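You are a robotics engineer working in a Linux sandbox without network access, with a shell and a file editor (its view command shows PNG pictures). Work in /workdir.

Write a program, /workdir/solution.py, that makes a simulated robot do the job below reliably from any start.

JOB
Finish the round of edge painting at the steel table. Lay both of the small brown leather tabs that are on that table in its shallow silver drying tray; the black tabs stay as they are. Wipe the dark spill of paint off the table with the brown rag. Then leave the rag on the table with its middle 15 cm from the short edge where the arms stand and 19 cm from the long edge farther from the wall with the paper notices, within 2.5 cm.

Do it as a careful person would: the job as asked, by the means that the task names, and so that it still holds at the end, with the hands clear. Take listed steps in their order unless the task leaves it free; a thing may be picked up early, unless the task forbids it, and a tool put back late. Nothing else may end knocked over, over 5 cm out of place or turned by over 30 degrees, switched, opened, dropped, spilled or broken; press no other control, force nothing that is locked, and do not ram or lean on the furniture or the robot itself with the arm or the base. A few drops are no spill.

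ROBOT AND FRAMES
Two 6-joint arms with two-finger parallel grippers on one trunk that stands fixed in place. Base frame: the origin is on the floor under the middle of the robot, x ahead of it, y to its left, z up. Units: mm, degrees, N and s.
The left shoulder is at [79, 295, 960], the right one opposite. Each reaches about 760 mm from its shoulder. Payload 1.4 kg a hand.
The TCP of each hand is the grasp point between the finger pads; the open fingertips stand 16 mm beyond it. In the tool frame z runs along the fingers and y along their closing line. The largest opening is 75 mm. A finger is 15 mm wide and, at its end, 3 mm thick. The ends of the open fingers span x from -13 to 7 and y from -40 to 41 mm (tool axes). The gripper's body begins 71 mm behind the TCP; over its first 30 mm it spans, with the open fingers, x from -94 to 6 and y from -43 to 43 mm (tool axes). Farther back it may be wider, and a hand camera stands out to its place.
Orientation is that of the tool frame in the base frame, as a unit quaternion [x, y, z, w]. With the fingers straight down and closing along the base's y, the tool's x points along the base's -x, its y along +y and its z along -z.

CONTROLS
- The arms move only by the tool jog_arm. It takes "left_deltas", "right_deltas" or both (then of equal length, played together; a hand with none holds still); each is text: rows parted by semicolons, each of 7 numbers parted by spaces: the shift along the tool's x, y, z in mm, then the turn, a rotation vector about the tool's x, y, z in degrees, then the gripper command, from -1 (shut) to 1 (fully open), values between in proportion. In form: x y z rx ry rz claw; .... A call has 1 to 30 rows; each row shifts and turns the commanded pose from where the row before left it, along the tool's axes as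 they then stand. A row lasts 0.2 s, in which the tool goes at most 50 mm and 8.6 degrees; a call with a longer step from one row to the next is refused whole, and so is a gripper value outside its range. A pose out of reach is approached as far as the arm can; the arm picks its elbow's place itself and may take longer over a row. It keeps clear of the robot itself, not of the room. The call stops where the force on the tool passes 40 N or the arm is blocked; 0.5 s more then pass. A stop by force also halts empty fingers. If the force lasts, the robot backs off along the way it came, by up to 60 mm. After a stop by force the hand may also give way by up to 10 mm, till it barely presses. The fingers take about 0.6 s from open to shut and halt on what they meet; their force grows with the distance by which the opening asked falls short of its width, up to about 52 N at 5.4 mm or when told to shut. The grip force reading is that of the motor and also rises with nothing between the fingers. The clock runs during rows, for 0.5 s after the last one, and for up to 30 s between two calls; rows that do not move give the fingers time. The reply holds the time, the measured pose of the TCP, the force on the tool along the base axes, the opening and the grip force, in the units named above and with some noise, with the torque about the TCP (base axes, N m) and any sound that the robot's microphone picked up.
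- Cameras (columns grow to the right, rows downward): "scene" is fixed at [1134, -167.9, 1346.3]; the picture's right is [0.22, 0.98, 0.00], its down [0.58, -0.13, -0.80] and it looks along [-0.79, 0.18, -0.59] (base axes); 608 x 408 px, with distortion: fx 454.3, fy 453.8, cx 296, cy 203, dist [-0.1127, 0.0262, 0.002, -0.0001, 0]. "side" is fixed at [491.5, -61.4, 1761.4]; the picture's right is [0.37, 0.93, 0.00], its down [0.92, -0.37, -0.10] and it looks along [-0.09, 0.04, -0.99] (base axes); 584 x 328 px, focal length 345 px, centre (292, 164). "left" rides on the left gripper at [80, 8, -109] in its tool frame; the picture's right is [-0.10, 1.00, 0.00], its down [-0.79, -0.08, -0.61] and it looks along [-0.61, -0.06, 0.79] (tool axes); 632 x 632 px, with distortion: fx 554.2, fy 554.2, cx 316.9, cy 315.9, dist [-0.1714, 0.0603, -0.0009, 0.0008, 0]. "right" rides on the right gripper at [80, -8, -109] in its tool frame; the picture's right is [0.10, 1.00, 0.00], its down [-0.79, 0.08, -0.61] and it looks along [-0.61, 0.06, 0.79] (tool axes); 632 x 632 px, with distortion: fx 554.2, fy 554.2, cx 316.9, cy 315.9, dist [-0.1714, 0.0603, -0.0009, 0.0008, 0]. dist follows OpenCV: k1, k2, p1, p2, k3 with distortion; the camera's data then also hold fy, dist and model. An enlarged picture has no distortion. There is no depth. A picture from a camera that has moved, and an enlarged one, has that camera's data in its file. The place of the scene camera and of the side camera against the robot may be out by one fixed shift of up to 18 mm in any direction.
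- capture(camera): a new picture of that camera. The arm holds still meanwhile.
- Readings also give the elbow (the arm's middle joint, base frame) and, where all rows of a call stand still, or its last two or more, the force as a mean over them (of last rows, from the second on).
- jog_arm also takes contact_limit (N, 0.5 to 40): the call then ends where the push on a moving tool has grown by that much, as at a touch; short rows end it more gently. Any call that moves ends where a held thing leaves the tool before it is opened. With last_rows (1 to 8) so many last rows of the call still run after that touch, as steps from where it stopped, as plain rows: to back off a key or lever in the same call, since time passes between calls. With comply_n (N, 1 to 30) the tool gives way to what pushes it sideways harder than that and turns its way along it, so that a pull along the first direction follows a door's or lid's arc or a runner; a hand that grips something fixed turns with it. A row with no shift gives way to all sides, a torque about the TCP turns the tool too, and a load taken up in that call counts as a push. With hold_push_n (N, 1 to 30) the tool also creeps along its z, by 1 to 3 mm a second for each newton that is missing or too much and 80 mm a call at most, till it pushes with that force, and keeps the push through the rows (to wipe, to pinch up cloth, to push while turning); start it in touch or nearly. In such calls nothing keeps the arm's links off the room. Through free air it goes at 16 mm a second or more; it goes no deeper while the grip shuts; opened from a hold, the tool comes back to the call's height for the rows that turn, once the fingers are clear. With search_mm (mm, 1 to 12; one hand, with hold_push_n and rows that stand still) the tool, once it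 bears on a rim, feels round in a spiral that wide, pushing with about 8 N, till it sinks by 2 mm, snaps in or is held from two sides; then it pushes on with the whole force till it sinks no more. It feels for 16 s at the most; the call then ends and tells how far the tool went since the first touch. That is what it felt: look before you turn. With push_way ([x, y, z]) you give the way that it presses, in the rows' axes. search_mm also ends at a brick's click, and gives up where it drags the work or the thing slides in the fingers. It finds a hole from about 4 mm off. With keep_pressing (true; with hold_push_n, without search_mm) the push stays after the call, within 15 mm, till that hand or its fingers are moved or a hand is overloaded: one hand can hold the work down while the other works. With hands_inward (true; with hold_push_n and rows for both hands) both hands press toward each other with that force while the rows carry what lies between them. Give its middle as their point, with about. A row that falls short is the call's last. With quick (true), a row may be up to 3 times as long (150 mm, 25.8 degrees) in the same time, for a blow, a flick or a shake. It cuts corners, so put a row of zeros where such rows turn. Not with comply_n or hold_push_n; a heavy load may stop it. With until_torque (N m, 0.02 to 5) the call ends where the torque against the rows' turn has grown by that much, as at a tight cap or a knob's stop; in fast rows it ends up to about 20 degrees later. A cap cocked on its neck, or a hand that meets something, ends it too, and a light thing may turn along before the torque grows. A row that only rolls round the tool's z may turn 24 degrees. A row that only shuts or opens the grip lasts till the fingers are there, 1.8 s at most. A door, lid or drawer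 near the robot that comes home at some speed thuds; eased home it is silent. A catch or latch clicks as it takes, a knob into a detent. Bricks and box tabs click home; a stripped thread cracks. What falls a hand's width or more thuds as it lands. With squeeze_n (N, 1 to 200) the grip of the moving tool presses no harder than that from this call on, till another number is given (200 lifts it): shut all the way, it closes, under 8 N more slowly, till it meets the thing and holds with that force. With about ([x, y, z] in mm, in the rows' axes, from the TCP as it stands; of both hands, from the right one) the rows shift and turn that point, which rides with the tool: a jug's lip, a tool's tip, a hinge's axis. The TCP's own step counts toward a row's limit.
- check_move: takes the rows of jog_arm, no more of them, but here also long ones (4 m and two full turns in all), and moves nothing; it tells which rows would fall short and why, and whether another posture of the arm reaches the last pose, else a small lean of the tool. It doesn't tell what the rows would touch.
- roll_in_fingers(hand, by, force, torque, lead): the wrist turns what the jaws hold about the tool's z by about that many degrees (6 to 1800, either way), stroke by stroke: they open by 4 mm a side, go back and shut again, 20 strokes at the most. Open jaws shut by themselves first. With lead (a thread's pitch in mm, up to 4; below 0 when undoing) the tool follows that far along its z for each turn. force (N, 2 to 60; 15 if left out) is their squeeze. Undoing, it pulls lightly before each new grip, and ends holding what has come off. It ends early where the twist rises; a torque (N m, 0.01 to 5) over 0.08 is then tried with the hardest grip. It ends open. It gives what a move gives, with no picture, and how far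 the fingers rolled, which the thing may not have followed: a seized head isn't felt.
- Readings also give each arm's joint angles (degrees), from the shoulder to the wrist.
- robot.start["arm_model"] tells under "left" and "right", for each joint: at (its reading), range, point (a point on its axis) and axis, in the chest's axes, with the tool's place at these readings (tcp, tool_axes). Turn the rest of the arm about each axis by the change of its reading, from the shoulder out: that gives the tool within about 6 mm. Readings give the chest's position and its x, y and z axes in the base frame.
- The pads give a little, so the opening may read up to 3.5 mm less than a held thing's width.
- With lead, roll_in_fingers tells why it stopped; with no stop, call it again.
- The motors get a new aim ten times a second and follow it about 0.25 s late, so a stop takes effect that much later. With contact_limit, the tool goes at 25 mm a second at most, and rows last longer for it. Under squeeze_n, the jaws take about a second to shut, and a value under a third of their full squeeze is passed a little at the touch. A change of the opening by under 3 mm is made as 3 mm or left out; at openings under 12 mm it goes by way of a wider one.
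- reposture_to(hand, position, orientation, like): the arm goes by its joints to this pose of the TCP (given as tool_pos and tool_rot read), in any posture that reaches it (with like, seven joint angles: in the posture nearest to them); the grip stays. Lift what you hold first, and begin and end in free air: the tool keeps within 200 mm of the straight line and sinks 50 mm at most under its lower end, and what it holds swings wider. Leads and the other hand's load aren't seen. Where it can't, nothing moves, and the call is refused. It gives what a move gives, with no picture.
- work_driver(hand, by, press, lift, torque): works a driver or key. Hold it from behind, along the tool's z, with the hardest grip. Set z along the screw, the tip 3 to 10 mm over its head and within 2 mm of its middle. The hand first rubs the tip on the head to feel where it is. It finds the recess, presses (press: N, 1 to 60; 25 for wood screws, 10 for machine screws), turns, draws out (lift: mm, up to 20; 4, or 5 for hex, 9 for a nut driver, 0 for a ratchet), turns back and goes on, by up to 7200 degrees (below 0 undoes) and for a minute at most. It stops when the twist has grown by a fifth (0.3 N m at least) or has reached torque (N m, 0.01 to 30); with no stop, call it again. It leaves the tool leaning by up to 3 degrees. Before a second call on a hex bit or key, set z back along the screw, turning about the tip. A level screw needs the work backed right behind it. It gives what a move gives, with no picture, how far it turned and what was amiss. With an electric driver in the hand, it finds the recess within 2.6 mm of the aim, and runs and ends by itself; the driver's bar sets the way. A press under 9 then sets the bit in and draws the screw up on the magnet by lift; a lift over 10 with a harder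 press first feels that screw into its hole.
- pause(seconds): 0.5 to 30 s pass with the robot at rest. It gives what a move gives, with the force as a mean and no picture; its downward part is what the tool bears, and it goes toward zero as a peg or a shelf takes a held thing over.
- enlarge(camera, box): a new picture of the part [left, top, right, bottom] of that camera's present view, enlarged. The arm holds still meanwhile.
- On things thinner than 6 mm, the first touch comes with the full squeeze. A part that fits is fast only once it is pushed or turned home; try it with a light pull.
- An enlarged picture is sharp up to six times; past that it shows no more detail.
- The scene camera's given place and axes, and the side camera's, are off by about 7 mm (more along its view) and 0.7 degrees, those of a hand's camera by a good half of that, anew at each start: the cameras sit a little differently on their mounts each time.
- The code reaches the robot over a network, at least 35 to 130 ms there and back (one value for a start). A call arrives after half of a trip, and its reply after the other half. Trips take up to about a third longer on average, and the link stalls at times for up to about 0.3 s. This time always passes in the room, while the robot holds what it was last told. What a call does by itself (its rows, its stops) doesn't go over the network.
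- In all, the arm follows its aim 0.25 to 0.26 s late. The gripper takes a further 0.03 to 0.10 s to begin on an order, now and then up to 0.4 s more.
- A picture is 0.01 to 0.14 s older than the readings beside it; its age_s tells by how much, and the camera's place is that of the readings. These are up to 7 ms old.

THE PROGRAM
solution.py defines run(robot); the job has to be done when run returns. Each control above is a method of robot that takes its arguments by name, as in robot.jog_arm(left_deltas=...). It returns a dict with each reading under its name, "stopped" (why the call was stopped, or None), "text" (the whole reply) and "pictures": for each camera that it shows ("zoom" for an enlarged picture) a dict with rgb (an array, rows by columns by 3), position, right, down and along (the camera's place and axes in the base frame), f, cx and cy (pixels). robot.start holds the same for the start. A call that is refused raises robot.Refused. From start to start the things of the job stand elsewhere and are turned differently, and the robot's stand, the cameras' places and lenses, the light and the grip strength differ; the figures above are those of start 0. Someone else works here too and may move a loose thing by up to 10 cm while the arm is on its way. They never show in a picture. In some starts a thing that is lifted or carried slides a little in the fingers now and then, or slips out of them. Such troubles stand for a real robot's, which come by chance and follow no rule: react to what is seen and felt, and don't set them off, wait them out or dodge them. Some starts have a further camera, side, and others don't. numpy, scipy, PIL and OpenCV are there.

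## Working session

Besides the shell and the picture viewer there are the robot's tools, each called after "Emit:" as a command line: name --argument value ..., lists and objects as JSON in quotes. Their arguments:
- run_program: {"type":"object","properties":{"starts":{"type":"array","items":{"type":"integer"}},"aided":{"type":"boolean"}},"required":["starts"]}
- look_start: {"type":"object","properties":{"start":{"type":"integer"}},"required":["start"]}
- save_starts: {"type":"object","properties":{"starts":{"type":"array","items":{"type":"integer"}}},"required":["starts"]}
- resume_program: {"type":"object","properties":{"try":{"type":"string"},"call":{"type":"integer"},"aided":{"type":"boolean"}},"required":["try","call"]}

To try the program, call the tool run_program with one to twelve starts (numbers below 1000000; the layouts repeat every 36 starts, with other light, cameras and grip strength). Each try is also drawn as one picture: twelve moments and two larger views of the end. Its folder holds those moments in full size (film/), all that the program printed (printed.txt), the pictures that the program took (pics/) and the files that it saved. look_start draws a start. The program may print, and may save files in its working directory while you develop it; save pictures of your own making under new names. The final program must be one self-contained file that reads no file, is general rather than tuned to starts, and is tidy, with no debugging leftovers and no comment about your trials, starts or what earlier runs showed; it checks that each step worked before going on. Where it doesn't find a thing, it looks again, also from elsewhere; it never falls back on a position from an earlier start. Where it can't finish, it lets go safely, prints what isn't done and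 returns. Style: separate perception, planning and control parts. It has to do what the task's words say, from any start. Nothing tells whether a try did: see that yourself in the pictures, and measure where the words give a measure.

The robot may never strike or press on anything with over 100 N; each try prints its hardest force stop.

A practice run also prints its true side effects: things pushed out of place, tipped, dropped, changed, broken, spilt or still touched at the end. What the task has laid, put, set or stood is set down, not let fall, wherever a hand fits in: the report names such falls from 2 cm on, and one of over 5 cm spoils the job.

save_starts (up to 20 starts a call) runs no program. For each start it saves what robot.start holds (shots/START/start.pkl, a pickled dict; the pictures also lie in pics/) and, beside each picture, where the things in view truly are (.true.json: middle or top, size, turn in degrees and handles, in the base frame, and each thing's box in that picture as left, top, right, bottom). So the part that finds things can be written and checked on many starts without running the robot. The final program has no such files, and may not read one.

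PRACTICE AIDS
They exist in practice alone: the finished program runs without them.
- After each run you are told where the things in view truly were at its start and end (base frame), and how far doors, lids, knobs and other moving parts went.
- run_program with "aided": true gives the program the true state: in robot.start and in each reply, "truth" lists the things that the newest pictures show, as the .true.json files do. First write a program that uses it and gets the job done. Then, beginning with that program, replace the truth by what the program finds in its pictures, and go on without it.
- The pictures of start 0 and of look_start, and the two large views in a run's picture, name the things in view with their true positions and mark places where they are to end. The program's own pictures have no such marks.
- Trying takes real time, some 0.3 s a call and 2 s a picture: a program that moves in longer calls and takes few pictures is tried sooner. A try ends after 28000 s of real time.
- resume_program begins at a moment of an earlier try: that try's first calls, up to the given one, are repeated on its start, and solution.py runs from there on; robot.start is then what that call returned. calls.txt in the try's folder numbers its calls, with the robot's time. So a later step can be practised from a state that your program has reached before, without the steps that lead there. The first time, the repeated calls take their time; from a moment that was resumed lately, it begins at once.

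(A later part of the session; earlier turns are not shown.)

Emit:
run_program --starts '[3024,3025,3026,3027,3028,3029,3030,3031,3032,3033,3034,3035]'

```text
start 3024: the program ran to its end; ended at 420 s after 439 calls; force stops 0; side effects: none; picture: runs/055_start3024/film.png
truly, at the start (base frame, mm): leather tab middle [392.0, -85.0, 751.0], turned -90.0 degrees; drying tray middle [600.0, -245.0, 758.0], turned 0.0 degrees; leather tab middle [410.0, -10.0, 751.0], turned 156.0 degrees; wiping rag middle [436.0, 143.0, 760.0], its own corners [[357.0, 187.0, 759.0], [362.0, 91.0, 762.0], [510.0, 70.0, 757.0], [502.0, 163.0, 760.0]], 39% lying open; steel table top [930.0, 80.0, 750.0], turned -90.0 degrees; pink paint box flap middle [364.0, -152.0, 807.0], turned to -0.0 degrees (shut 0.0, open 115.0); edge paint box middle [360.0, -194.0, 788.0], turned -95.0 degrees; leather tab middle [340.0, -68.0, 751.0], turned -58.0 degrees; pink box roller middle [358.0, -224.0, 794.0], turned to 0.0 degrees (shut 0.0, open 360.0); leather tab middle [419.0, -96.0, 754.0], turned -45.0 degrees; leather tab middle [432.0, -75.0, 759.0], turned 2.0 degrees; leather tab middle [425.0, -118.0, 755.0], turned -63.0 degrees; leather tab middle [423.0, -82.0, 753.0], turned -13.0 degrees; leather tab middle [429.0, -78.0, 755.0], turned -7.0 degrees; round bamboo stand middle [374.0, -198.0, 759.0], turned -90.0 degrees; leather tab middle [324.0, 7.0, 751.0], turned -88.0 degrees
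truly, at the end (base frame, mm): leather tab middle [632.0, -252.0, 753.0], turned 5.0 degrees; drying tray middle [596.0, -246.0, 758.0], turned 0.0 degrees; leather tab middle [560.0, -250.0, 753.0], turned -173.0 degrees; wiping rag middle [447.0, 273.0, 760.0], its own corners [[374.0, 323.0, 760.0], [372.0, 221.0, 760.0], [517.0, 199.0, 766.0], [515.0, 290.0, 759.0]], 41% lying open; steel table top [930.0, 80.0, 750.0], turned -90.0 degrees; pink box roller middle [358.0, -224.0, 794.0], turned to 0.0 degrees (shut 0.0, open 360.0); edge paint box middle [360.0, -194.0, 788.0], turned -95.0 degrees; round bamboo stand middle [374.0, -198.0, 759.0], turned -90.0 degrees; pink paint box flap middle [364.0, -152.0, 807.0], turned to -0.0 degrees (shut 0.0, open 115.0); leather tab middle [444.0, -139.0, 754.0], turned -32.0 degrees; leather tab middle [460.0, -144.0, 761.0], turned 11.0 degrees; leather tab middle [417.0, -118.0, 753.0], turned -41.0 degrees; leather tab middle [470.0, -153.0, 753.0], turned 18.0 degrees; leather tab middle [484.0, -164.0, 753.0], turned -29.0 degrees; leather tab middle [473.0, -146.0, 759.0], turned -12.0 degrees; leather tab middle [439.0, -123.0, 752.0], turned 9.0 degrees
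truly, parts that move: pink paint box flap turns from 0 (shut) to 115 (open) degrees: -0 at the start, -0 to -0 on the way, -0 at the end; pink box roller turns from 0 (shut) to 360 (open) degrees: 0 at the start, 0 to 0 on the way, 0 at the end
Tabs: the tab did not come up with the hand.
Done.
t 420.1 calls 439

start 3025: the program ran to its end; ended at 334 s after 378 calls; force stops 0; side effects: none; picture: runs/055_start3025/film.png
truly, at the start (base frame, mm): leather tab middle [373.0, -80.0, 751.0], turned -57.0 degrees; drying tray middle [600.0, -245.0, 758.0], turned 0.0 degrees; leather tab middle [422.0, -15.0, 751.0], turned -90.0 degrees; wiping rag middle [436.0, 143.0, 760.0], its own corners [[357.0, 187.0, 759.0], [362.0, 91.0, 762.0], [510.0, 70.0, 757.0], [502.0, 163.0, 760.0]], 39% lying open; steel table top [930.0, 80.0, 750.0], turned -90.0 degrees; pink paint box flap middle [364.0, -152.0, 807.0], turned to -0.0 degrees (shut 0.0, open 115.0); edge paint box middle [360.0, -194.0, 788.0], turned -95.0 degrees; pink box roller middle [358.0, -224.0, 794.0], turned to 0.0 degrees (shut 0.0, open 360.0); leather tab middle [340.0, -68.0, 751.0], turned -58.0 degrees; round bamboo stand middle [374.0, -199.0, 759.0], turned -90.0 degrees; leather tab middle [347.0, 14.0, 751.0], turned -66.0 degrees; leather tab middle [419.0, -96.0, 754.0], turned -45.0 degrees; leather tab middle [425.0, -118.0, 755.0], turned -63.0 degrees; leather tab middle [439.0, 27.0, 751.0], turned -40.0 degrees; leather tab middle [432.0, -76.0, 759.0], turned 2.0 degrees; leather tab middle [423.0, -82.0, 753.0], turned -13.0 degrees
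truly, at the end (base frame, mm): leather tab middle [620.0, -243.0, 753.0], turned -172.0 degrees; drying tray middle [600.0, -244.0, 758.0], turned 0.0 degrees; leather tab middle [560.0, -246.0, 753.0], turned -173.0 degrees; wiping rag middle [441.0, 272.0, 761.0], its own corners [[363.0, 311.0, 759.0], [373.0, 210.0, 756.0], [523.0, 212.0, 758.0], [504.0, 301.0, 759.0]], 40% lying open; steel table top [930.0, 80.0, 750.0], turned -90.0 degrees; pink box roller middle [358.0, -224.0, 794.0], turned to 0.0 degrees (shut 0.0, open 360.0); edge paint box middle [360.0, -194.0, 788.0], turned -95.0 degrees; round bamboo stand middle [374.0, -199.0, 759.0], turned -90.0 degrees; pink paint box flap middle [364.0, -152.0, 807.0], turned to -0.0 degrees (shut 0.0, open 115.0); leather tab middle [444.0, -136.0, 755.0], turned -35.0 degrees; leather tab middle [460.0, -144.0, 761.0], turned 11.0 degrees; leather tab middle [470.0, -153.0, 753.0], turned 18.0 degrees; leather tab middle [484.0, -164.0, 753.0], turned -30.0 degrees; leather tab middle [425.0, -118.0, 755.0], turned -63.0 degrees; leather tab middle [473.0, -146.0, 759.0], turned -12.0 degrees; leather tab middle [439.0, -123.0, 752.0], turned 10.0 degrees
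truly, parts that move: pink paint box flap turns from 0 (shut) to 115 (open) degrees: -0 at the start, -0 to -0 on the way, -0 at the end; pink box roller turns from 0 (shut) to 360 (open) degrees: 0 at the start, 0 to 0 on the way, 0 at the end
Done.
t 334.4 calls 378

start 3026: the program ran to its end; ended at 361 s after 381 calls; force stops 0; side effects: none; picture: runs/055_start3026/film.png
truly, at the start (base frame, mm): leather tab middle [392.0, -35.0, 751.0], turned -90.0 degrees; drying tray middle [600.0, -195.0, 758.0], turned 0.0 degrees; leather tab middle [416.0, 43.0, 751.0], turned -160.0 degrees; wiping rag middle [436.0, 193.0, 760.0], its own corners [[357.0, 237.0, 759.0], [362.0, 141.0, 762.0], [510.0, 120.0, 757.0], [502.0, 213.0, 760.0]], 39% lying open; steel table top [930.0, 130.0, 750.0], turned -90.0 degrees; pink paint box flap middle [364.0, -102.0, 807.0], turned to -0.0 degrees (shut 0.0, open 115.0); leather tab middle [340.0, -18.0, 751.0], turned -58.0 degrees; edge paint box middle [360.0, -144.0, 788.0], turned -95.0 degrees; pink box roller middle [358.0, -174.0, 794.0], turned to 0.0 degrees (shut 0.0, open 360.0); leather tab middle [324.0, 57.0, 751.0], turned -88.0 degrees; leather tab middle [346.0, 64.0, 751.0], turned -66.0 degrees; leather tab middle [499.0, 126.0, 751.0], turned -45.0 degrees; leather tab middle [439.0, 78.0, 751.0], turned -40.0 degrees; leather tab middle [370.0, 53.0, 751.0], turned -68.0 degrees; leather tab middle [419.0, -46.0, 754.0], turned -45.0 degrees; round bamboo stand middle [374.0, -148.0, 759.0], turned -90.0 degrees
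truly, at the end (base frame, mm): leather tab middle [567.0, -198.0, 753.0], turned -166.0 degrees; drying tray middle [601.0, -199.0, 758.0], turned 1.0 degrees; leather tab middle [630.0, -202.0, 753.0], turned -172.0 degrees; wiping rag middle [443.0, 328.0, 760.0], its own corners [[367.0, 376.0, 759.0], [371.0, 274.0, 759.0], [518.0, 258.0, 763.0], [509.0, 347.0, 759.0]], 40% lying open; steel table top [930.0, 130.0, 750.0], turned -90.0 degrees; pink box roller middle [358.0, -174.0, 794.0], turned to 0.0 degrees (shut 0.0, open 360.0); edge paint box middle [360.0, -144.0, 788.0], turned -95.0 degrees; round bamboo stand middle [374.0, -148.0, 759.0], turned -90.0 degrees; pink paint box flap middle [364.0, -102.0, 807.0], turned to -0.0 degrees (shut 0.0, open 115.0); leather tab middle [346.0, 64.0, 751.0], turned -66.0 degrees; leather tab middle [324.0, 57.0, 751.0], turned -88.0 degrees; leather tab middle [370.0, 53.0, 751.0], turned -68.0 degrees; leather tab middle [460.0, -94.0, 761.0], turned 11.0 degrees; leather tab middle [444.0, -86.0, 755.0], turned -35.0 degrees; leather tab middle [498.0, 124.0, 751.0], turned -41.0 degrees; leather tab middle [484.0, -114.0, 753.0], turned -30.0 degrees
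truly, parts that move: pink paint box flap turns from 0 (shut) to 115 (open) degrees: -0 at the start, -0 to -0 on the way, -0 at the end; pink box roller turns from 0 (shut) to 360 (open) degrees: 0 at the start, 0 to 0 on the way, 0 at the end
Done.
t 360.6 calls 381

start 3027: the program ran to its end; ended at 319 s after 343 calls; force stops 0; side effects: none; picture: runs/055_start3027/film.png
truly, at the start (base frame, mm): leather tab middle [329.0, -135.0, 751.0], turned 94.0 degrees; drying tray middle [550.0, -295.0, 758.0], turned 0.0 degrees; leather tab middle [372.0, -65.0, 751.0], turned -90.0 degrees; wiping rag middle [386.0, 93.0, 760.0], its own corners [[307.0, 137.0, 759.0], [312.0, 41.0, 762.0], [460.0, 20.0, 757.0], [452.0, 113.0, 760.0]], 39% lying open; steel table top [880.0, 30.0, 750.0], turned -90.0 degrees; pink paint box flap middle [314.0, -202.0, 807.0], turned to -0.0 degrees (shut 0.0, open 115.0); leather tab middle [296.0, -36.0, 751.0], turned -66.0 degrees; leather tab middle [389.0, -23.0, 751.0], turned -40.0 degrees; leather tab middle [320.0, -47.0, 751.0], turned -68.0 degrees; leather tab middle [274.0, -43.0, 751.0], turned -88.0 degrees; leather tab middle [449.0, 26.0, 751.0], turned -45.0 degrees; leather tab middle [397.0, -36.0, 753.0], turned -79.0 degrees; leather tab middle [420.0, -25.0, 752.0], turned 75.0 degrees; leather tab middle [432.0, -20.0, 754.0], turned 33.0 degrees; leather tab middle [290.0, -118.0, 751.0], turned -58.0 degrees; leather tab middle [415.0, -48.0, 751.0], turned -96.0 degrees
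truly, at the end (base frame, mm): leather tab middle [582.0, -296.0, 753.0], turned 1.0 degrees; drying tray middle [549.0, -299.0, 758.0], turned 0.0 degrees; leather tab middle [515.0, -302.0, 753.0], turned 178.0 degrees; wiping rag middle [399.0, 218.0, 760.0], its own corners [[326.0, 267.0, 760.0], [323.0, 166.0, 760.0], [469.0, 144.0, 763.0], [466.0, 237.0, 759.0]], 40% lying open; steel table top [880.0, 30.0, 750.0], turned -90.0 degrees; pink box roller middle [308.0, -274.0, 794.0], turned to 0.0 degrees (shut 0.0, open 360.0); edge paint box middle [310.0, -244.0, 788.0], turned -95.0 degrees; pink paint box flap middle [314.0, -202.0, 807.0], turned to -0.0 degrees (shut 0.0, open 115.0); round bamboo stand middle [324.0, -249.0, 759.0], turned -90.0 degrees; leather tab middle [410.0, -194.0, 761.0], turned 11.0 degrees; leather tab middle [394.0, -186.0, 755.0], turned -35.0 degrees; leather tab middle [420.0, -203.0, 753.0], turned 18.0 degrees; leather tab middle [434.0, -214.0, 753.0], turned -30.0 degrees; leather tab middle [423.0, -196.0, 759.0], turned -12.0 degrees; leather tab middle [375.0, -168.0, 755.0], turned -63.0 degrees; leather tab middle [389.0, -173.0, 752.0], turned 10.0 degrees
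truly, parts that move: pink paint box flap turns from 0 (shut) to 115 (open) degrees: -0 at the start, -0 to -0 on the way, -0 at the end; pink box roller turns from 0 (shut) to 360 (open) degrees: 0 at the start, 0 to 0 on the way, 0 at the end
Done.
t 319.4 calls 343

start 3028: the program ran to its end; ended at 343 s after 344 calls; force stops 0; side effects: none; picture: runs/055_start3028/film.png
truly, at the start (base frame, mm): leather tab middle [318.0, -26.0, 751.0], turned -73.0 degrees; drying tray middle [550.0, -195.0, 758.0], turned 0.0 degrees; leather tab middle [372.0, 35.0, 751.0], turned -90.0 degrees; wiping rag middle [386.0, 193.0, 760.0], its own corners [[307.0, 237.0, 759.0], [312.0, 141.0, 762.0], [460.0, 120.0, 757.0], [452.0, 213.0, 760.0]], 39% lying open; steel table top [880.0, 130.0, 750.0], turned -90.0 degrees; pink paint box flap middle [314.0, -102.0, 807.0], turned to -0.0 degrees (shut 0.0, open 115.0); edge paint box middle [310.0, -144.0, 788.0], turned -95.0 degrees; leather tab middle [290.0, -18.0, 751.0], turned -58.0 degrees; pink box roller middle [308.0, -174.0, 794.0], turned to 0.0 degrees (shut 0.0, open 360.0); leather tab middle [369.0, -46.0, 754.0], turned -45.0 degrees; leather tab middle [382.0, -26.0, 759.0], turned 2.0 degrees; leather tab middle [375.0, -68.0, 755.0], turned -63.0 degrees; leather tab middle [373.0, -32.0, 753.0], turned -13.0 degrees; leather tab middle [379.0, -28.0, 755.0], turned -7.0 degrees; leather tab middle [274.0, 57.0, 751.0], turned -88.0 degrees; round bamboo stand middle [324.0, -149.0, 759.0], turned -90.0 degrees
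truly, at the end (base frame, mm): leather tab middle [582.0, -199.0, 753.0], turned -80.0 degrees; drying tray middle [550.0, -199.0, 758.0], turned 0.0 degrees; leather tab middle [520.0, -204.0, 753.0], turned -170.0 degrees; wiping rag middle [399.0, 329.0, 760.0], its own corners [[326.0, 378.0, 759.0], [324.0, 277.0, 759.0], [470.0, 256.0, 762.0], [466.0, 349.0, 759.0]], 41% lying open; steel table top [880.0, 130.0, 750.0], turned -90.0 degrees; pink box roller middle [308.0, -174.0, 794.0], turned to 0.0 degrees (shut 0.0, open 360.0); edge paint box middle [310.0, -144.0, 788.0], turned -95.0 degrees; round bamboo stand middle [324.0, -149.0, 759.0], turned -90.0 degrees; pink paint box flap middle [314.0, -102.0, 807.0], turned to -0.0 degrees (shut 0.0, open 115.0); leather tab middle [434.0, -114.0, 753.0], turned -30.0 degrees; leather tab middle [410.0, -94.0, 761.0], turned 11.0 degrees; leather tab middle [394.0, -86.0, 755.0], turned -35.0 degrees; leather tab middle [448.0, 123.0, 751.0], turned -39.0 degrees; leather tab middle [423.0, -96.0, 759.0], turned -12.0 degrees; leather tab middle [297.0, 64.0, 751.0], turned -66.0 degrees; leather tab middle [274.0, 57.0, 751.0], turned -88.0 degrees
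truly, parts that move: pink paint box flap turns from 0 (shut) to 115 (open) degrees: -0 at the start, -0 to -0 on the way, -0 at the end; pink box roller turns from 0 (shut) to 360 (open) degrees: 0 at the start, 0 to 0 on the way, 0 at the end
Done.
t 343.1 calls 344

start 3029: the program ran to its end; ended at 337 s after 376 calls; force stops 0; side effects: none; picture: runs/055_start3029/film.png
truly, at the start (base frame, mm): leather tab middle [367.0, -85.0, 751.0], turned -106.0 degrees; drying tray middle [600.0, -245.0, 758.0], turned 0.0 degrees; leather tab middle [422.0, -15.0, 751.0], turned -90.0 degrees; wiping rag middle [436.0, 143.0, 760.0], its own corners [[357.0, 187.0, 759.0], [362.0, 91.0, 762.0], [510.0, 70.0, 757.0], [502.0, 163.0, 760.0]], 39% lying open; steel table top [930.0, 80.0, 750.0], turned -90.0 degrees; pink paint box flap middle [364.0, -152.0, 807.0], turned to -0.0 degrees (shut 0.0, open 115.0); leather tab middle [340.0, -68.0, 751.0], turned -58.0 degrees; edge paint box middle [360.0, -194.0, 788.0], turned -95.0 degrees; leather tab middle [324.0, 7.0, 751.0], turned -88.0 degrees; pink box roller middle [358.0, -224.0, 794.0], turned to 0.0 degrees (shut 0.0, open 360.0); leather tab middle [347.0, 14.0, 751.0], turned -66.0 degrees; leather tab middle [370.0, 3.0, 751.0], turned -68.0 degrees; leather tab middle [419.0, -96.0, 754.0], turned -45.0 degrees; leather tab middle [432.0, -76.0, 759.0], turned 2.0 degrees; leather tab middle [423.0, -82.0, 753.0], turned -13.0 degrees; round bamboo stand middle [374.0, -199.0, 759.0], turned -90.0 degrees
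truly, at the end (base frame, mm): leather tab middle [624.0, -263.0, 753.0], turned -175.0 degrees; drying tray middle [602.0, -253.0, 758.0], turned 1.0 degrees; leather tab middle [560.0, -250.0, 753.0], turned -172.0 degrees; wiping rag middle [448.0, 273.0, 760.0], its own corners [[375.0, 322.0, 759.0], [372.0, 222.0, 762.0], [517.0, 200.0, 765.0], [515.0, 291.0, 759.0]], 40% lying open; steel table top [930.0, 80.0, 750.0], turned -90.0 degrees; pink box roller middle [358.0, -224.0, 794.0], turned to 0.0 degrees (shut 0.0, open 360.0); edge paint box middle [360.0, -194.0, 788.0], turned -95.0 degrees; round bamboo stand middle [374.0, -199.0, 759.0], turned -90.0 degrees; pink paint box flap middle [364.0, -152.0, 807.0], turned to -0.0 degrees (shut 0.0, open 115.0); leather tab middle [444.0, -136.0, 755.0], turned -35.0 degrees; leather tab middle [460.0, -144.0, 761.0], turned 11.0 degrees; leather tab middle [470.0, -153.0, 753.0], turned 18.0 degrees; leather tab middle [484.0, -164.0, 753.0], turned -30.0 degrees; leather tab middle [425.0, -118.0, 755.0], turned -63.0 degrees; leather tab middle [473.0, -146.0, 759.0], turned -12.0 degrees; leather tab middle [439.0, -123.0, 752.0], turned 10.0 degrees
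truly, parts that move: pink paint box flap turns from 0 (shut) to 115 (open) degrees: -0 at the start, -0 to -0 on the way, -0 at the end; pink box roller turns from 0 (shut) to 360 (open) degrees: 0 at the start, 0 to 0 on the way, 0 at the end
Done.
t 337.4 calls 376

start 3030: the program ran to its end; ended at 333 s after 394 calls; force stops 0; side effects: none; picture: runs/055_start3030/film.png
truly, at the start (base frame, mm): leather tab middle [442.0, -35.0, 751.0], turned -90.0 degrees; drying tray middle [650.0, -195.0, 758.0], turned 0.0 degrees; leather tab middle [472.0, 35.0, 751.0], turned -90.0 degrees; wiping rag middle [486.0, 193.0, 760.0], its own corners [[407.0, 237.0, 759.0], [412.0, 141.0, 762.0], [560.0, 120.0, 757.0], [552.0, 213.0, 760.0]], 39% lying open; steel table top [980.0, 130.0, 750.0], turned -90.0 degrees; leather tab middle [374.0, 57.0, 751.0], turned -88.0 degrees; leather tab middle [397.0, 64.0, 751.0], turned -66.0 degrees; leather tab middle [420.0, 53.0, 751.0], turned -68.0 degrees; leather tab middle [489.0, 77.0, 751.0], turned -40.0 degrees; leather tab middle [497.0, 64.0, 753.0], turned -79.0 degrees; leather tab middle [520.0, 75.0, 752.0], turned 75.0 degrees; leather tab middle [549.0, 126.0, 751.0], turned -45.0 degrees; leather tab middle [532.0, 80.0, 754.0], turned 33.0 degrees; leather tab middle [390.0, -18.0, 751.0], turned -58.0 degrees; leather tab middle [515.0, 52.0, 751.0], turned -96.0 degrees; pink box roller middle [408.0, -174.0, 794.0], turned to 0.0 degrees (shut 0.0, open 360.0)
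truly, at the end (base frame, mm): leather tab middle [615.0, -199.0, 753.0], turned -170.0 degrees; drying tray middle [648.0, -199.0, 758.0], turned -1.0 degrees; leather tab middle [682.0, -197.0, 753.0], turned -169.0 degrees; wiping rag middle [497.0, 322.0, 760.0], its own corners [[424.0, 370.0, 759.0], [421.0, 270.0, 761.0], [568.0, 249.0, 760.0], [564.0, 341.0, 759.0]], 40% lying open; steel table top [980.0, 130.0, 750.0], turned -90.0 degrees; pink box roller middle [408.0, -174.0, 794.0], turned to 0.0 degrees (shut 0.0, open 360.0); edge paint box middle [410.0, -144.0, 788.0], turned -95.0 degrees; round bamboo stand middle [424.0, -149.0, 759.0], turned -90.0 degrees; pink paint box flap middle [414.0, -102.0, 807.0], turned to -0.0 degrees (shut 0.0, open 115.0); leather tab middle [374.0, 57.0, 751.0], turned -88.0 degrees; leather tab middle [397.0, 64.0, 751.0], turned -66.0 degrees
truly, parts that move: pink box roller turns from 0 (shut) to 360 (open) degrees: 0 at the start, 0 to 0 on the way, 0 at the end; pink paint box flap turns from 0 (shut) to 115 (open) degrees: -0 at the start, -0 to -0 on the way, -0 at the end
Done.
t 333.2 calls 394

start 3031: the program ran to its end; ended at 431 s after 494 calls; force stops 0; side effects: none; picture: runs/055_start3031/film.png
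truly, at the start (base frame, mm): leather tab middle [372.0, -35.0, 751.0], turned 171.0 degrees; drying tray middle [600.0, -195.0, 758.0], turned 0.0 degrees; leather tab middle [422.0, 35.0, 751.0], turned -90.0 degrees; wiping rag middle [436.0, 193.0, 760.0], its own corners [[357.0, 237.0, 759.0], [362.0, 141.0, 762.0], [510.0, 120.0, 757.0], [502.0, 213.0, 760.0]], 39% lying open; steel table top [930.0, 130.0, 750.0], turned -90.0 degrees; pink paint box flap middle [364.0, -102.0, 807.0], turned to -0.0 degrees (shut 0.0, open 115.0); leather tab middle [340.0, -18.0, 751.0], turned -58.0 degrees; edge paint box middle [360.0, -144.0, 788.0], turned -95.0 degrees; leather tab middle [324.0, 57.0, 751.0], turned -88.0 degrees; pink box roller middle [358.0, -174.0, 794.0], turned to 0.0 degrees (shut 0.0, open 360.0); leather tab middle [346.0, 64.0, 751.0], turned -66.0 degrees; leather tab middle [370.0, 53.0, 751.0], turned -68.0 degrees; leather tab middle [419.0, -46.0, 754.0], turned -45.0 degrees; round bamboo stand middle [374.0, -148.0, 759.0], turned -90.0 degrees; leather tab middle [423.0, -32.0, 753.0], turned -13.0 degrees; leather tab middle [432.0, -25.0, 759.0], turned 2.0 degrees
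truly, at the end (base frame, mm): leather tab middle [559.0, -207.0, 753.0], turned -167.0 degrees; drying tray middle [603.0, -209.0, 758.0], turned 0.0 degrees; leather tab middle [618.0, -199.0, 753.0], turned -173.0 degrees; wiping rag middle [441.0, 325.0, 760.0], its own corners [[362.0, 367.0, 759.0], [372.0, 266.0, 757.0], [522.0, 260.0, 760.0], [506.0, 347.0, 759.0]], 40% lying open; steel table top [930.0, 130.0, 750.0], turned -90.0 degrees; pink box roller middle [358.0, -174.0, 794.0], turned to 0.0 degrees (shut 0.0, open 360.0); edge paint box middle [360.0, -144.0, 788.0], turned -95.0 degrees; round bamboo stand middle [374.0, -148.0, 759.0], turned -90.0 degrees; pink paint box flap middle [364.0, -102.0, 807.0], turned to -0.0 degrees (shut 0.0, open 115.0); leather tab middle [346.0, 64.0, 751.0], turned -66.0 degrees; leather tab middle [324.0, 57.0, 751.0], turned -88.0 degrees; leather tab middle [500.0, 127.0, 751.0], turned -50.0 degrees; leather tab middle [370.0, 53.0, 751.0], turned -68.0 degrees; leather tab middle [439.0, 78.0, 751.0], turned -40.0 degrees; leather tab middle [460.0, -94.0, 761.0], turned 11.0 degrees; leather tab middle [484.0, -114.0, 753.0], turned -30.0 degrees
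truly, parts that move: pink paint box flap turns from 0 (shut) to 115 (open) degrees: -0 at the start, -0 to -0 on the way, -0 at the end; pink box roller turns from 0 (shut) to 360 (open) degrees: 0 at the start, 0 to 0 on the way, 0 at the end
Tabs: the fingers missed the tab.
Done.
t 431.4 calls 494

start 3032: the program ran to its end; ended at 351 s after 400 calls; force stops 0; side effects: none; picture: runs/055_start3032/film.png
truly, at the start (base frame, mm): leather tab middle [369.0, -74.0, 751.0], turned 62.0 degrees; drying tray middle [600.0, -245.0, 758.0], turned 0.0 degrees; leather tab middle [422.0, -15.0, 751.0], turned -90.0 degrees; wiping rag middle [436.0, 143.0, 760.0], its own corners [[357.0, 187.0, 759.0], [362.0, 91.0, 762.0], [510.0, 70.0, 757.0], [502.0, 163.0, 760.0]], 39% lying open; steel table top [930.0, 80.0, 750.0], turned -90.0 degrees; pink paint box flap middle [364.0, -152.0, 807.0], turned to -0.0 degrees (shut 0.0, open 115.0); leather tab middle [340.0, -68.0, 751.0], turned -58.0 degrees; edge paint box middle [360.0, -194.0, 788.0], turned -95.0 degrees; pink box roller middle [358.0, -224.0, 794.0], turned to 0.0 degrees (shut 0.0, open 360.0); leather tab middle [419.0, -96.0, 754.0], turned -45.0 degrees; leather tab middle [324.0, 7.0, 751.0], turned -88.0 degrees; leather tab middle [432.0, -75.0, 759.0], turned 2.0 degrees; leather tab middle [423.0, -82.0, 753.0], turned -13.0 degrees; leather tab middle [429.0, -78.0, 755.0], turned -7.0 degrees; leather tab middle [425.0, -118.0, 755.0], turned -63.0 degrees; leather tab middle [370.0, 3.0, 751.0], turned -68.0 degrees
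truly, at the end (base frame, mm): leather tab middle [629.0, -241.0, 753.0], turned 6.0 degrees; drying tray middle [600.0, -243.0, 758.0], turned 0.0 degrees; leather tab middle [562.0, -242.0, 753.0], turned -176.0 degrees; wiping rag middle [442.0, 278.0, 760.0], its own corners [[365.0, 324.0, 759.0], [371.0, 222.0, 758.0], [518.0, 209.0, 763.0], [508.0, 300.0, 759.0]], 40% lying open; steel table top [930.0, 80.0, 750.0], turned -90.0 degrees; pink box roller middle [358.0, -224.0, 794.0], turned to 0.0 degrees (shut 0.0, open 360.0); edge paint box middle [360.0, -194.0, 788.0], turned -95.0 degrees; round bamboo stand middle [374.0, -198.0, 759.0], turned -90.0 degrees; pink paint box flap middle [364.0, -152.0, 807.0], turned to -0.0 degrees (shut 0.0, open 115.0); leather tab middle [444.0, -136.0, 755.0], turned -35.0 degrees; leather tab middle [460.0, -144.0, 761.0], turned 11.0 degrees; leather tab middle [470.0, -153.0, 753.0], turned 18.0 degrees; leather tab middle [484.0, -164.0, 753.0], turned -30.0 degrees; leather tab middle [425.0, -118.0, 755.0], turned -63.0 degrees; leather tab middle [473.0, -146.0, 759.0], turned -12.0 degrees; leather tab middle [475.0, -136.0, 755.0], turned -127.0 degrees
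truly, parts that move: pink paint box flap turns from 0 (shut) to 115 (open) degrees: -0 at the start, -0 to -0 on the way, -0 at the end; pink box roller turns from 0 (shut) to 360 (open) degrees: 0 at the start, 0 to 0 on the way, 0 at the end
Done.
t 350.6 calls 400

start 3033: the program ran to its end; ended at 348 s after 394 calls; force stops 0; side effects: none; picture: runs/055_start3033/film.png
truly, at the start (base frame, mm): leather tab middle [372.0, -31.0, 751.0], turned -72.0 degrees; drying tray middle [600.0, -195.0, 758.0], turned 0.0 degrees; leather tab middle [422.0, 35.0, 751.0], turned -90.0 degrees; wiping rag middle [436.0, 193.0, 760.0], its own corners [[357.0, 237.0, 759.0], [362.0, 141.0, 762.0], [510.0, 120.0, 757.0], [502.0, 213.0, 760.0]], 39% lying open; steel table top [930.0, 130.0, 750.0], turned -90.0 degrees; leather tab middle [347.0, 64.0, 751.0], turned -66.0 degrees; leather tab middle [324.0, 57.0, 751.0], turned -88.0 degrees; leather tab middle [370.0, 53.0, 751.0], turned -68.0 degrees; pink box roller middle [358.0, -174.0, 794.0], turned to 0.0 degrees (shut 0.0, open 360.0); leather tab middle [439.0, 77.0, 751.0], turned -40.0 degrees; leather tab middle [499.0, 126.0, 751.0], turned -45.0 degrees; leather tab middle [447.0, 64.0, 753.0], turned -79.0 degrees; leather tab middle [470.0, 75.0, 752.0], turned 75.0 degrees; leather tab middle [482.0, 80.0, 754.0], turned 33.0 degrees; leather tab middle [465.0, 52.0, 751.0], turned -96.0 degrees; edge paint box middle [360.0, -144.0, 788.0], turned -95.0 degrees
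truly, at the end (base frame, mm): leather tab middle [566.0, -190.0, 753.0], turned -169.0 degrees; drying tray middle [598.0, -188.0, 758.0], turned 0.0 degrees; leather tab middle [635.0, -190.0, 753.0], turned -172.0 degrees; wiping rag middle [447.0, 329.0, 760.0], its own corners [[373.0, 376.0, 759.0], [373.0, 275.0, 761.0], [519.0, 257.0, 764.0], [514.0, 349.0, 759.0]], 40% lying open; steel table top [930.0, 130.0, 750.0], turned -90.0 degrees; pink box roller middle [358.0, -174.0, 794.0], turned to 0.0 degrees (shut 0.0, open 360.0); edge paint box middle [360.0, -144.0, 788.0], turned -95.0 degrees; round bamboo stand middle [374.0, -149.0, 759.0], turned -90.0 degrees; pink paint box flap middle [364.0, -102.0, 807.0], turned to -0.0 degrees (shut 0.0, open 115.0); leather tab middle [347.0, 64.0, 751.0], turned -66.0 degrees; leather tab middle [324.0, 57.0, 751.0], turned -88.0 degrees; leather tab middle [370.0, 53.0, 751.0], turned -68.0 degrees; leather tab middle [460.0, -94.0, 761.0], turned 11.0 degrees; leather tab middle [499.0, 124.0, 751.0], turned -43.0 degrees; leather tab middle [444.0, -86.0, 755.0], turned -35.0 degrees; leather tab middle [484.0, -114.0, 753.0], turned -30.0 degrees
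truly, parts that move: pink box roller turns from 0 (shut) to 360 (open) degrees: 0 at the start, 0 to 0 on the way, 0 at the end; pink paint box flap turns from 0 (shut) to 115 (open) degrees: -0 at the start, -0 to -0 on the way, -0 at the end
Done.
t 348.1 calls 394

start 3034: the program ran to its end; ended at 346 s after 405 calls; force stops 0; side effects: none; picture: runs/055_start3034/film.png
truly, at the start (base frame, mm): leather tab middle [424.0, -24.0, 751.0], turned 59.0 degrees; drying tray middle [650.0, -195.0, 758.0], turned 0.0 degrees; leather tab middle [457.0, 43.0, 751.0], turned 166.0 degrees; wiping rag middle [486.0, 193.0, 760.0], its own corners [[407.0, 237.0, 759.0], [412.0, 141.0, 762.0], [560.0, 120.0, 757.0], [552.0, 213.0, 760.0]], 39% lying open; steel table top [980.0, 130.0, 750.0], turned -90.0 degrees; leather tab middle [374.0, 57.0, 751.0], turned -88.0 degrees; leather tab middle [397.0, 64.0, 751.0], turned -66.0 degrees; pink box roller middle [408.0, -174.0, 794.0], turned to 0.0 degrees (shut 0.0, open 360.0); leather tab middle [420.0, 53.0, 751.0], turned -68.0 degrees; leather tab middle [489.0, 77.0, 751.0], turned -40.0 degrees; edge paint box middle [410.0, -144.0, 788.0], turned -95.0 degrees; leather tab middle [497.0, 64.0, 753.0], turned -79.0 degrees; leather tab middle [549.0, 126.0, 751.0], turned -45.0 degrees; leather tab middle [520.0, 75.0, 752.0], turned 75.0 degrees; leather tab middle [532.0, 80.0, 754.0], turned 33.0 degrees; leather tab middle [390.0, -18.0, 751.0], turned -58.0 degrees
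truly, at the end (base frame, mm): leather tab middle [615.0, -191.0, 753.0], turned 8.0 degrees; drying tray middle [652.0, -186.0, 758.0], turned 0.0 degrees; leather tab middle [682.0, -195.0, 753.0], turned -171.0 degrees; wiping rag middle [493.0, 333.0, 760.0], its own corners [[411.0, 369.0, 759.0], [428.0, 269.0, 759.0], [576.0, 274.0, 761.0], [555.0, 365.0, 759.0]], 40% lying open; steel table top [980.0, 130.0, 750.0], turned -90.0 degrees; pink box roller middle [408.0, -174.0, 794.0], turned to 0.0 degrees (shut 0.0, open 360.0); edge paint box middle [410.0, -144.0, 788.0], turned -95.0 degrees; round bamboo stand middle [424.0, -149.0, 759.0], turned -90.0 degrees; pink paint box flap middle [414.0, -102.0, 807.0], turned to -0.0 degrees (shut 0.0, open 115.0); leather tab middle [374.0, 57.0, 751.0], turned -88.0 degrees; leather tab middle [397.0, 64.0, 751.0], turned -66.0 degrees
truly, parts that move: pink box roller turns from 0 (shut) to 360 (open) degrees: 0 at the start, 0 to 0 on the way, 0 at the end; pink paint box flap turns from 0 (shut) to 115 (open) degrees: -0 at the start, -0 to -0 on the way, -0 at the end
Done.
t 346.3 calls 405

start 3035: the program ran to its end; ended at 343 s after 400 calls; force stops 0; side effects: none; picture: runs/055_start3035/film.png
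truly, at the start (base frame, mm): leather tab middle [428.0, -84.0, 751.0], turned -94.0 degrees; drying tray middle [650.0, -245.0, 758.0], turned 0.0 degrees; leather tab middle [472.0, -15.0, 751.0], turned -90.0 degrees; wiping rag middle [486.0, 143.0, 760.0], its own corners [[407.0, 187.0, 759.0], [412.0, 91.0, 762.0], [560.0, 70.0, 757.0], [552.0, 163.0, 760.0]], 39% lying open; steel table top [980.0, 80.0, 750.0], turned -90.0 degrees; pink box roller middle [408.0, -224.0, 794.0], turned to 0.0 degrees (shut 0.0, open 360.0); leather tab middle [374.0, 7.0, 751.0], turned -88.0 degrees; edge paint box middle [410.0, -194.0, 788.0], turned -95.0 degrees; leather tab middle [397.0, 14.0, 751.0], turned -66.0 degrees; leather tab middle [420.0, 3.0, 751.0], turned -68.0 degrees; round bamboo stand middle [424.0, -199.0, 759.0], turned -90.0 degrees; pink paint box flap middle [414.0, -152.0, 807.0], turned to -0.0 degrees (shut 0.0, open 115.0); leather tab middle [489.0, 27.0, 751.0], turned -40.0 degrees; leather tab middle [497.0, 14.0, 753.0], turned -79.0 degrees; leather tab middle [390.0, -68.0, 751.0], turned -58.0 degrees; leather tab middle [520.0, 25.0, 752.0], turned 75.0 degrees
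truly, at the end (base frame, mm): leather tab middle [657.0, -236.0, 753.0], turned 177.0 degrees; drying tray middle [649.0, -239.0, 758.0], turned -1.0 degrees; leather tab middle [593.0, -238.0, 753.0], turned -175.0 degrees; wiping rag middle [496.0, 278.0, 760.0], its own corners [[419.0, 323.0, 759.0], [422.0, 222.0, 758.0], [571.0, 209.0, 761.0], [563.0, 301.0, 760.0]], 40% lying open; steel table top [980.0, 80.0, 750.0], turned -90.0 degrees; pink box roller middle [408.0, -224.0, 794.0], turned to 0.0 degrees (shut 0.0, open 360.0); edge paint box middle [410.0, -194.0, 788.0], turned -95.0 degrees; round bamboo stand middle [424.0, -199.0, 759.0], turned -90.0 degrees; pink paint box flap middle [414.0, -152.0, 807.0], turned to -0.0 degrees (shut 0.0, open 115.0); leather tab middle [494.0, -136.0, 755.0], turned -35.0 degrees; leather tab middle [510.0, -144.0, 761.0], turned 11.0 degrees; leather tab middle [475.0, -118.0, 755.0], turned -63.0 degrees; leather tab middle [520.0, -153.0, 753.0], turned 18.0 degrees; leather tab middle [390.0, -68.0, 751.0], turned -58.0 degrees; leather tab middle [489.0, -123.0, 752.0], turned 10.0 degrees; leather tab middle [534.0, -164.0, 753.0], turned -30.0 degrees
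truly, parts that move: pink box roller turns from 0 (shut) to 360 (open) degrees: 0 at the start, 0 to 0 on the way, 0 at the end; pink paint box flap turns from 0 (shut) to 115 (open) degrees: -0 at the start, -0 to -0 on the way, -0 at the end
Done.
t 343.1 calls 400
```

```bash
cd /workdir; ls; cat build.sh; wc -l src/*; cat tools/wiped.py; ls runs 2>/dev/null | tail -5
```

```text
__pycache__
build.sh
exp
pics
runs
shots
solution.py
src
start0
tools
view
#!/bin/sh
cd /workdir && cat src/*.py $@ > solution.py && python3 -m py_compile solution.py && wc -l solution.py
   59 src/a_head.py
  484 src/b_see.py
  170 src/c_plan.py
  252 src/d_arm.py
  346 src/e_job.py
 1311 total
exec(open('tools/lib.py').read())
import re
cols=[]
for pre in sys.argv[1:]:
  for r in sorted(glob.glob(f'runs/{pre}_*')):
    n=int(r.split('start')[1])%36; c=np.array([446,250,750.])+tabletop(n)
    fs=pics(r[5:],'left')[1:]
    gaps=[k for k in range(1,len(fs)) if num(fs[k])-num(fs[k-1])>35]
    k=gaps[0]; col=[]
    for f in(fs[1],fs[k],fs[k+1]):
        v=hview(f); _,g=v.from_above(level_at(c),66,1.0,v.rgb); col.append(np.uint8(np.clip(g[::-1,::-1,::-1],0,255)).copy())
    cv2.putText(col[0],r[5:].replace('_start',' '),(2,12),0,0.45,(0,0,255),1); cols.append(np.vstack(col))
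while len(cols)%12: cols.append(cols[0]*0)
cv2.imwrite('view/wiped.png',np.vstack([np.hstack(cols[i:i+12]) for i in range(0,len(cols),12)]))
055_start3031
055_start3032
055_start3033
055_start3034
055_start3035
```

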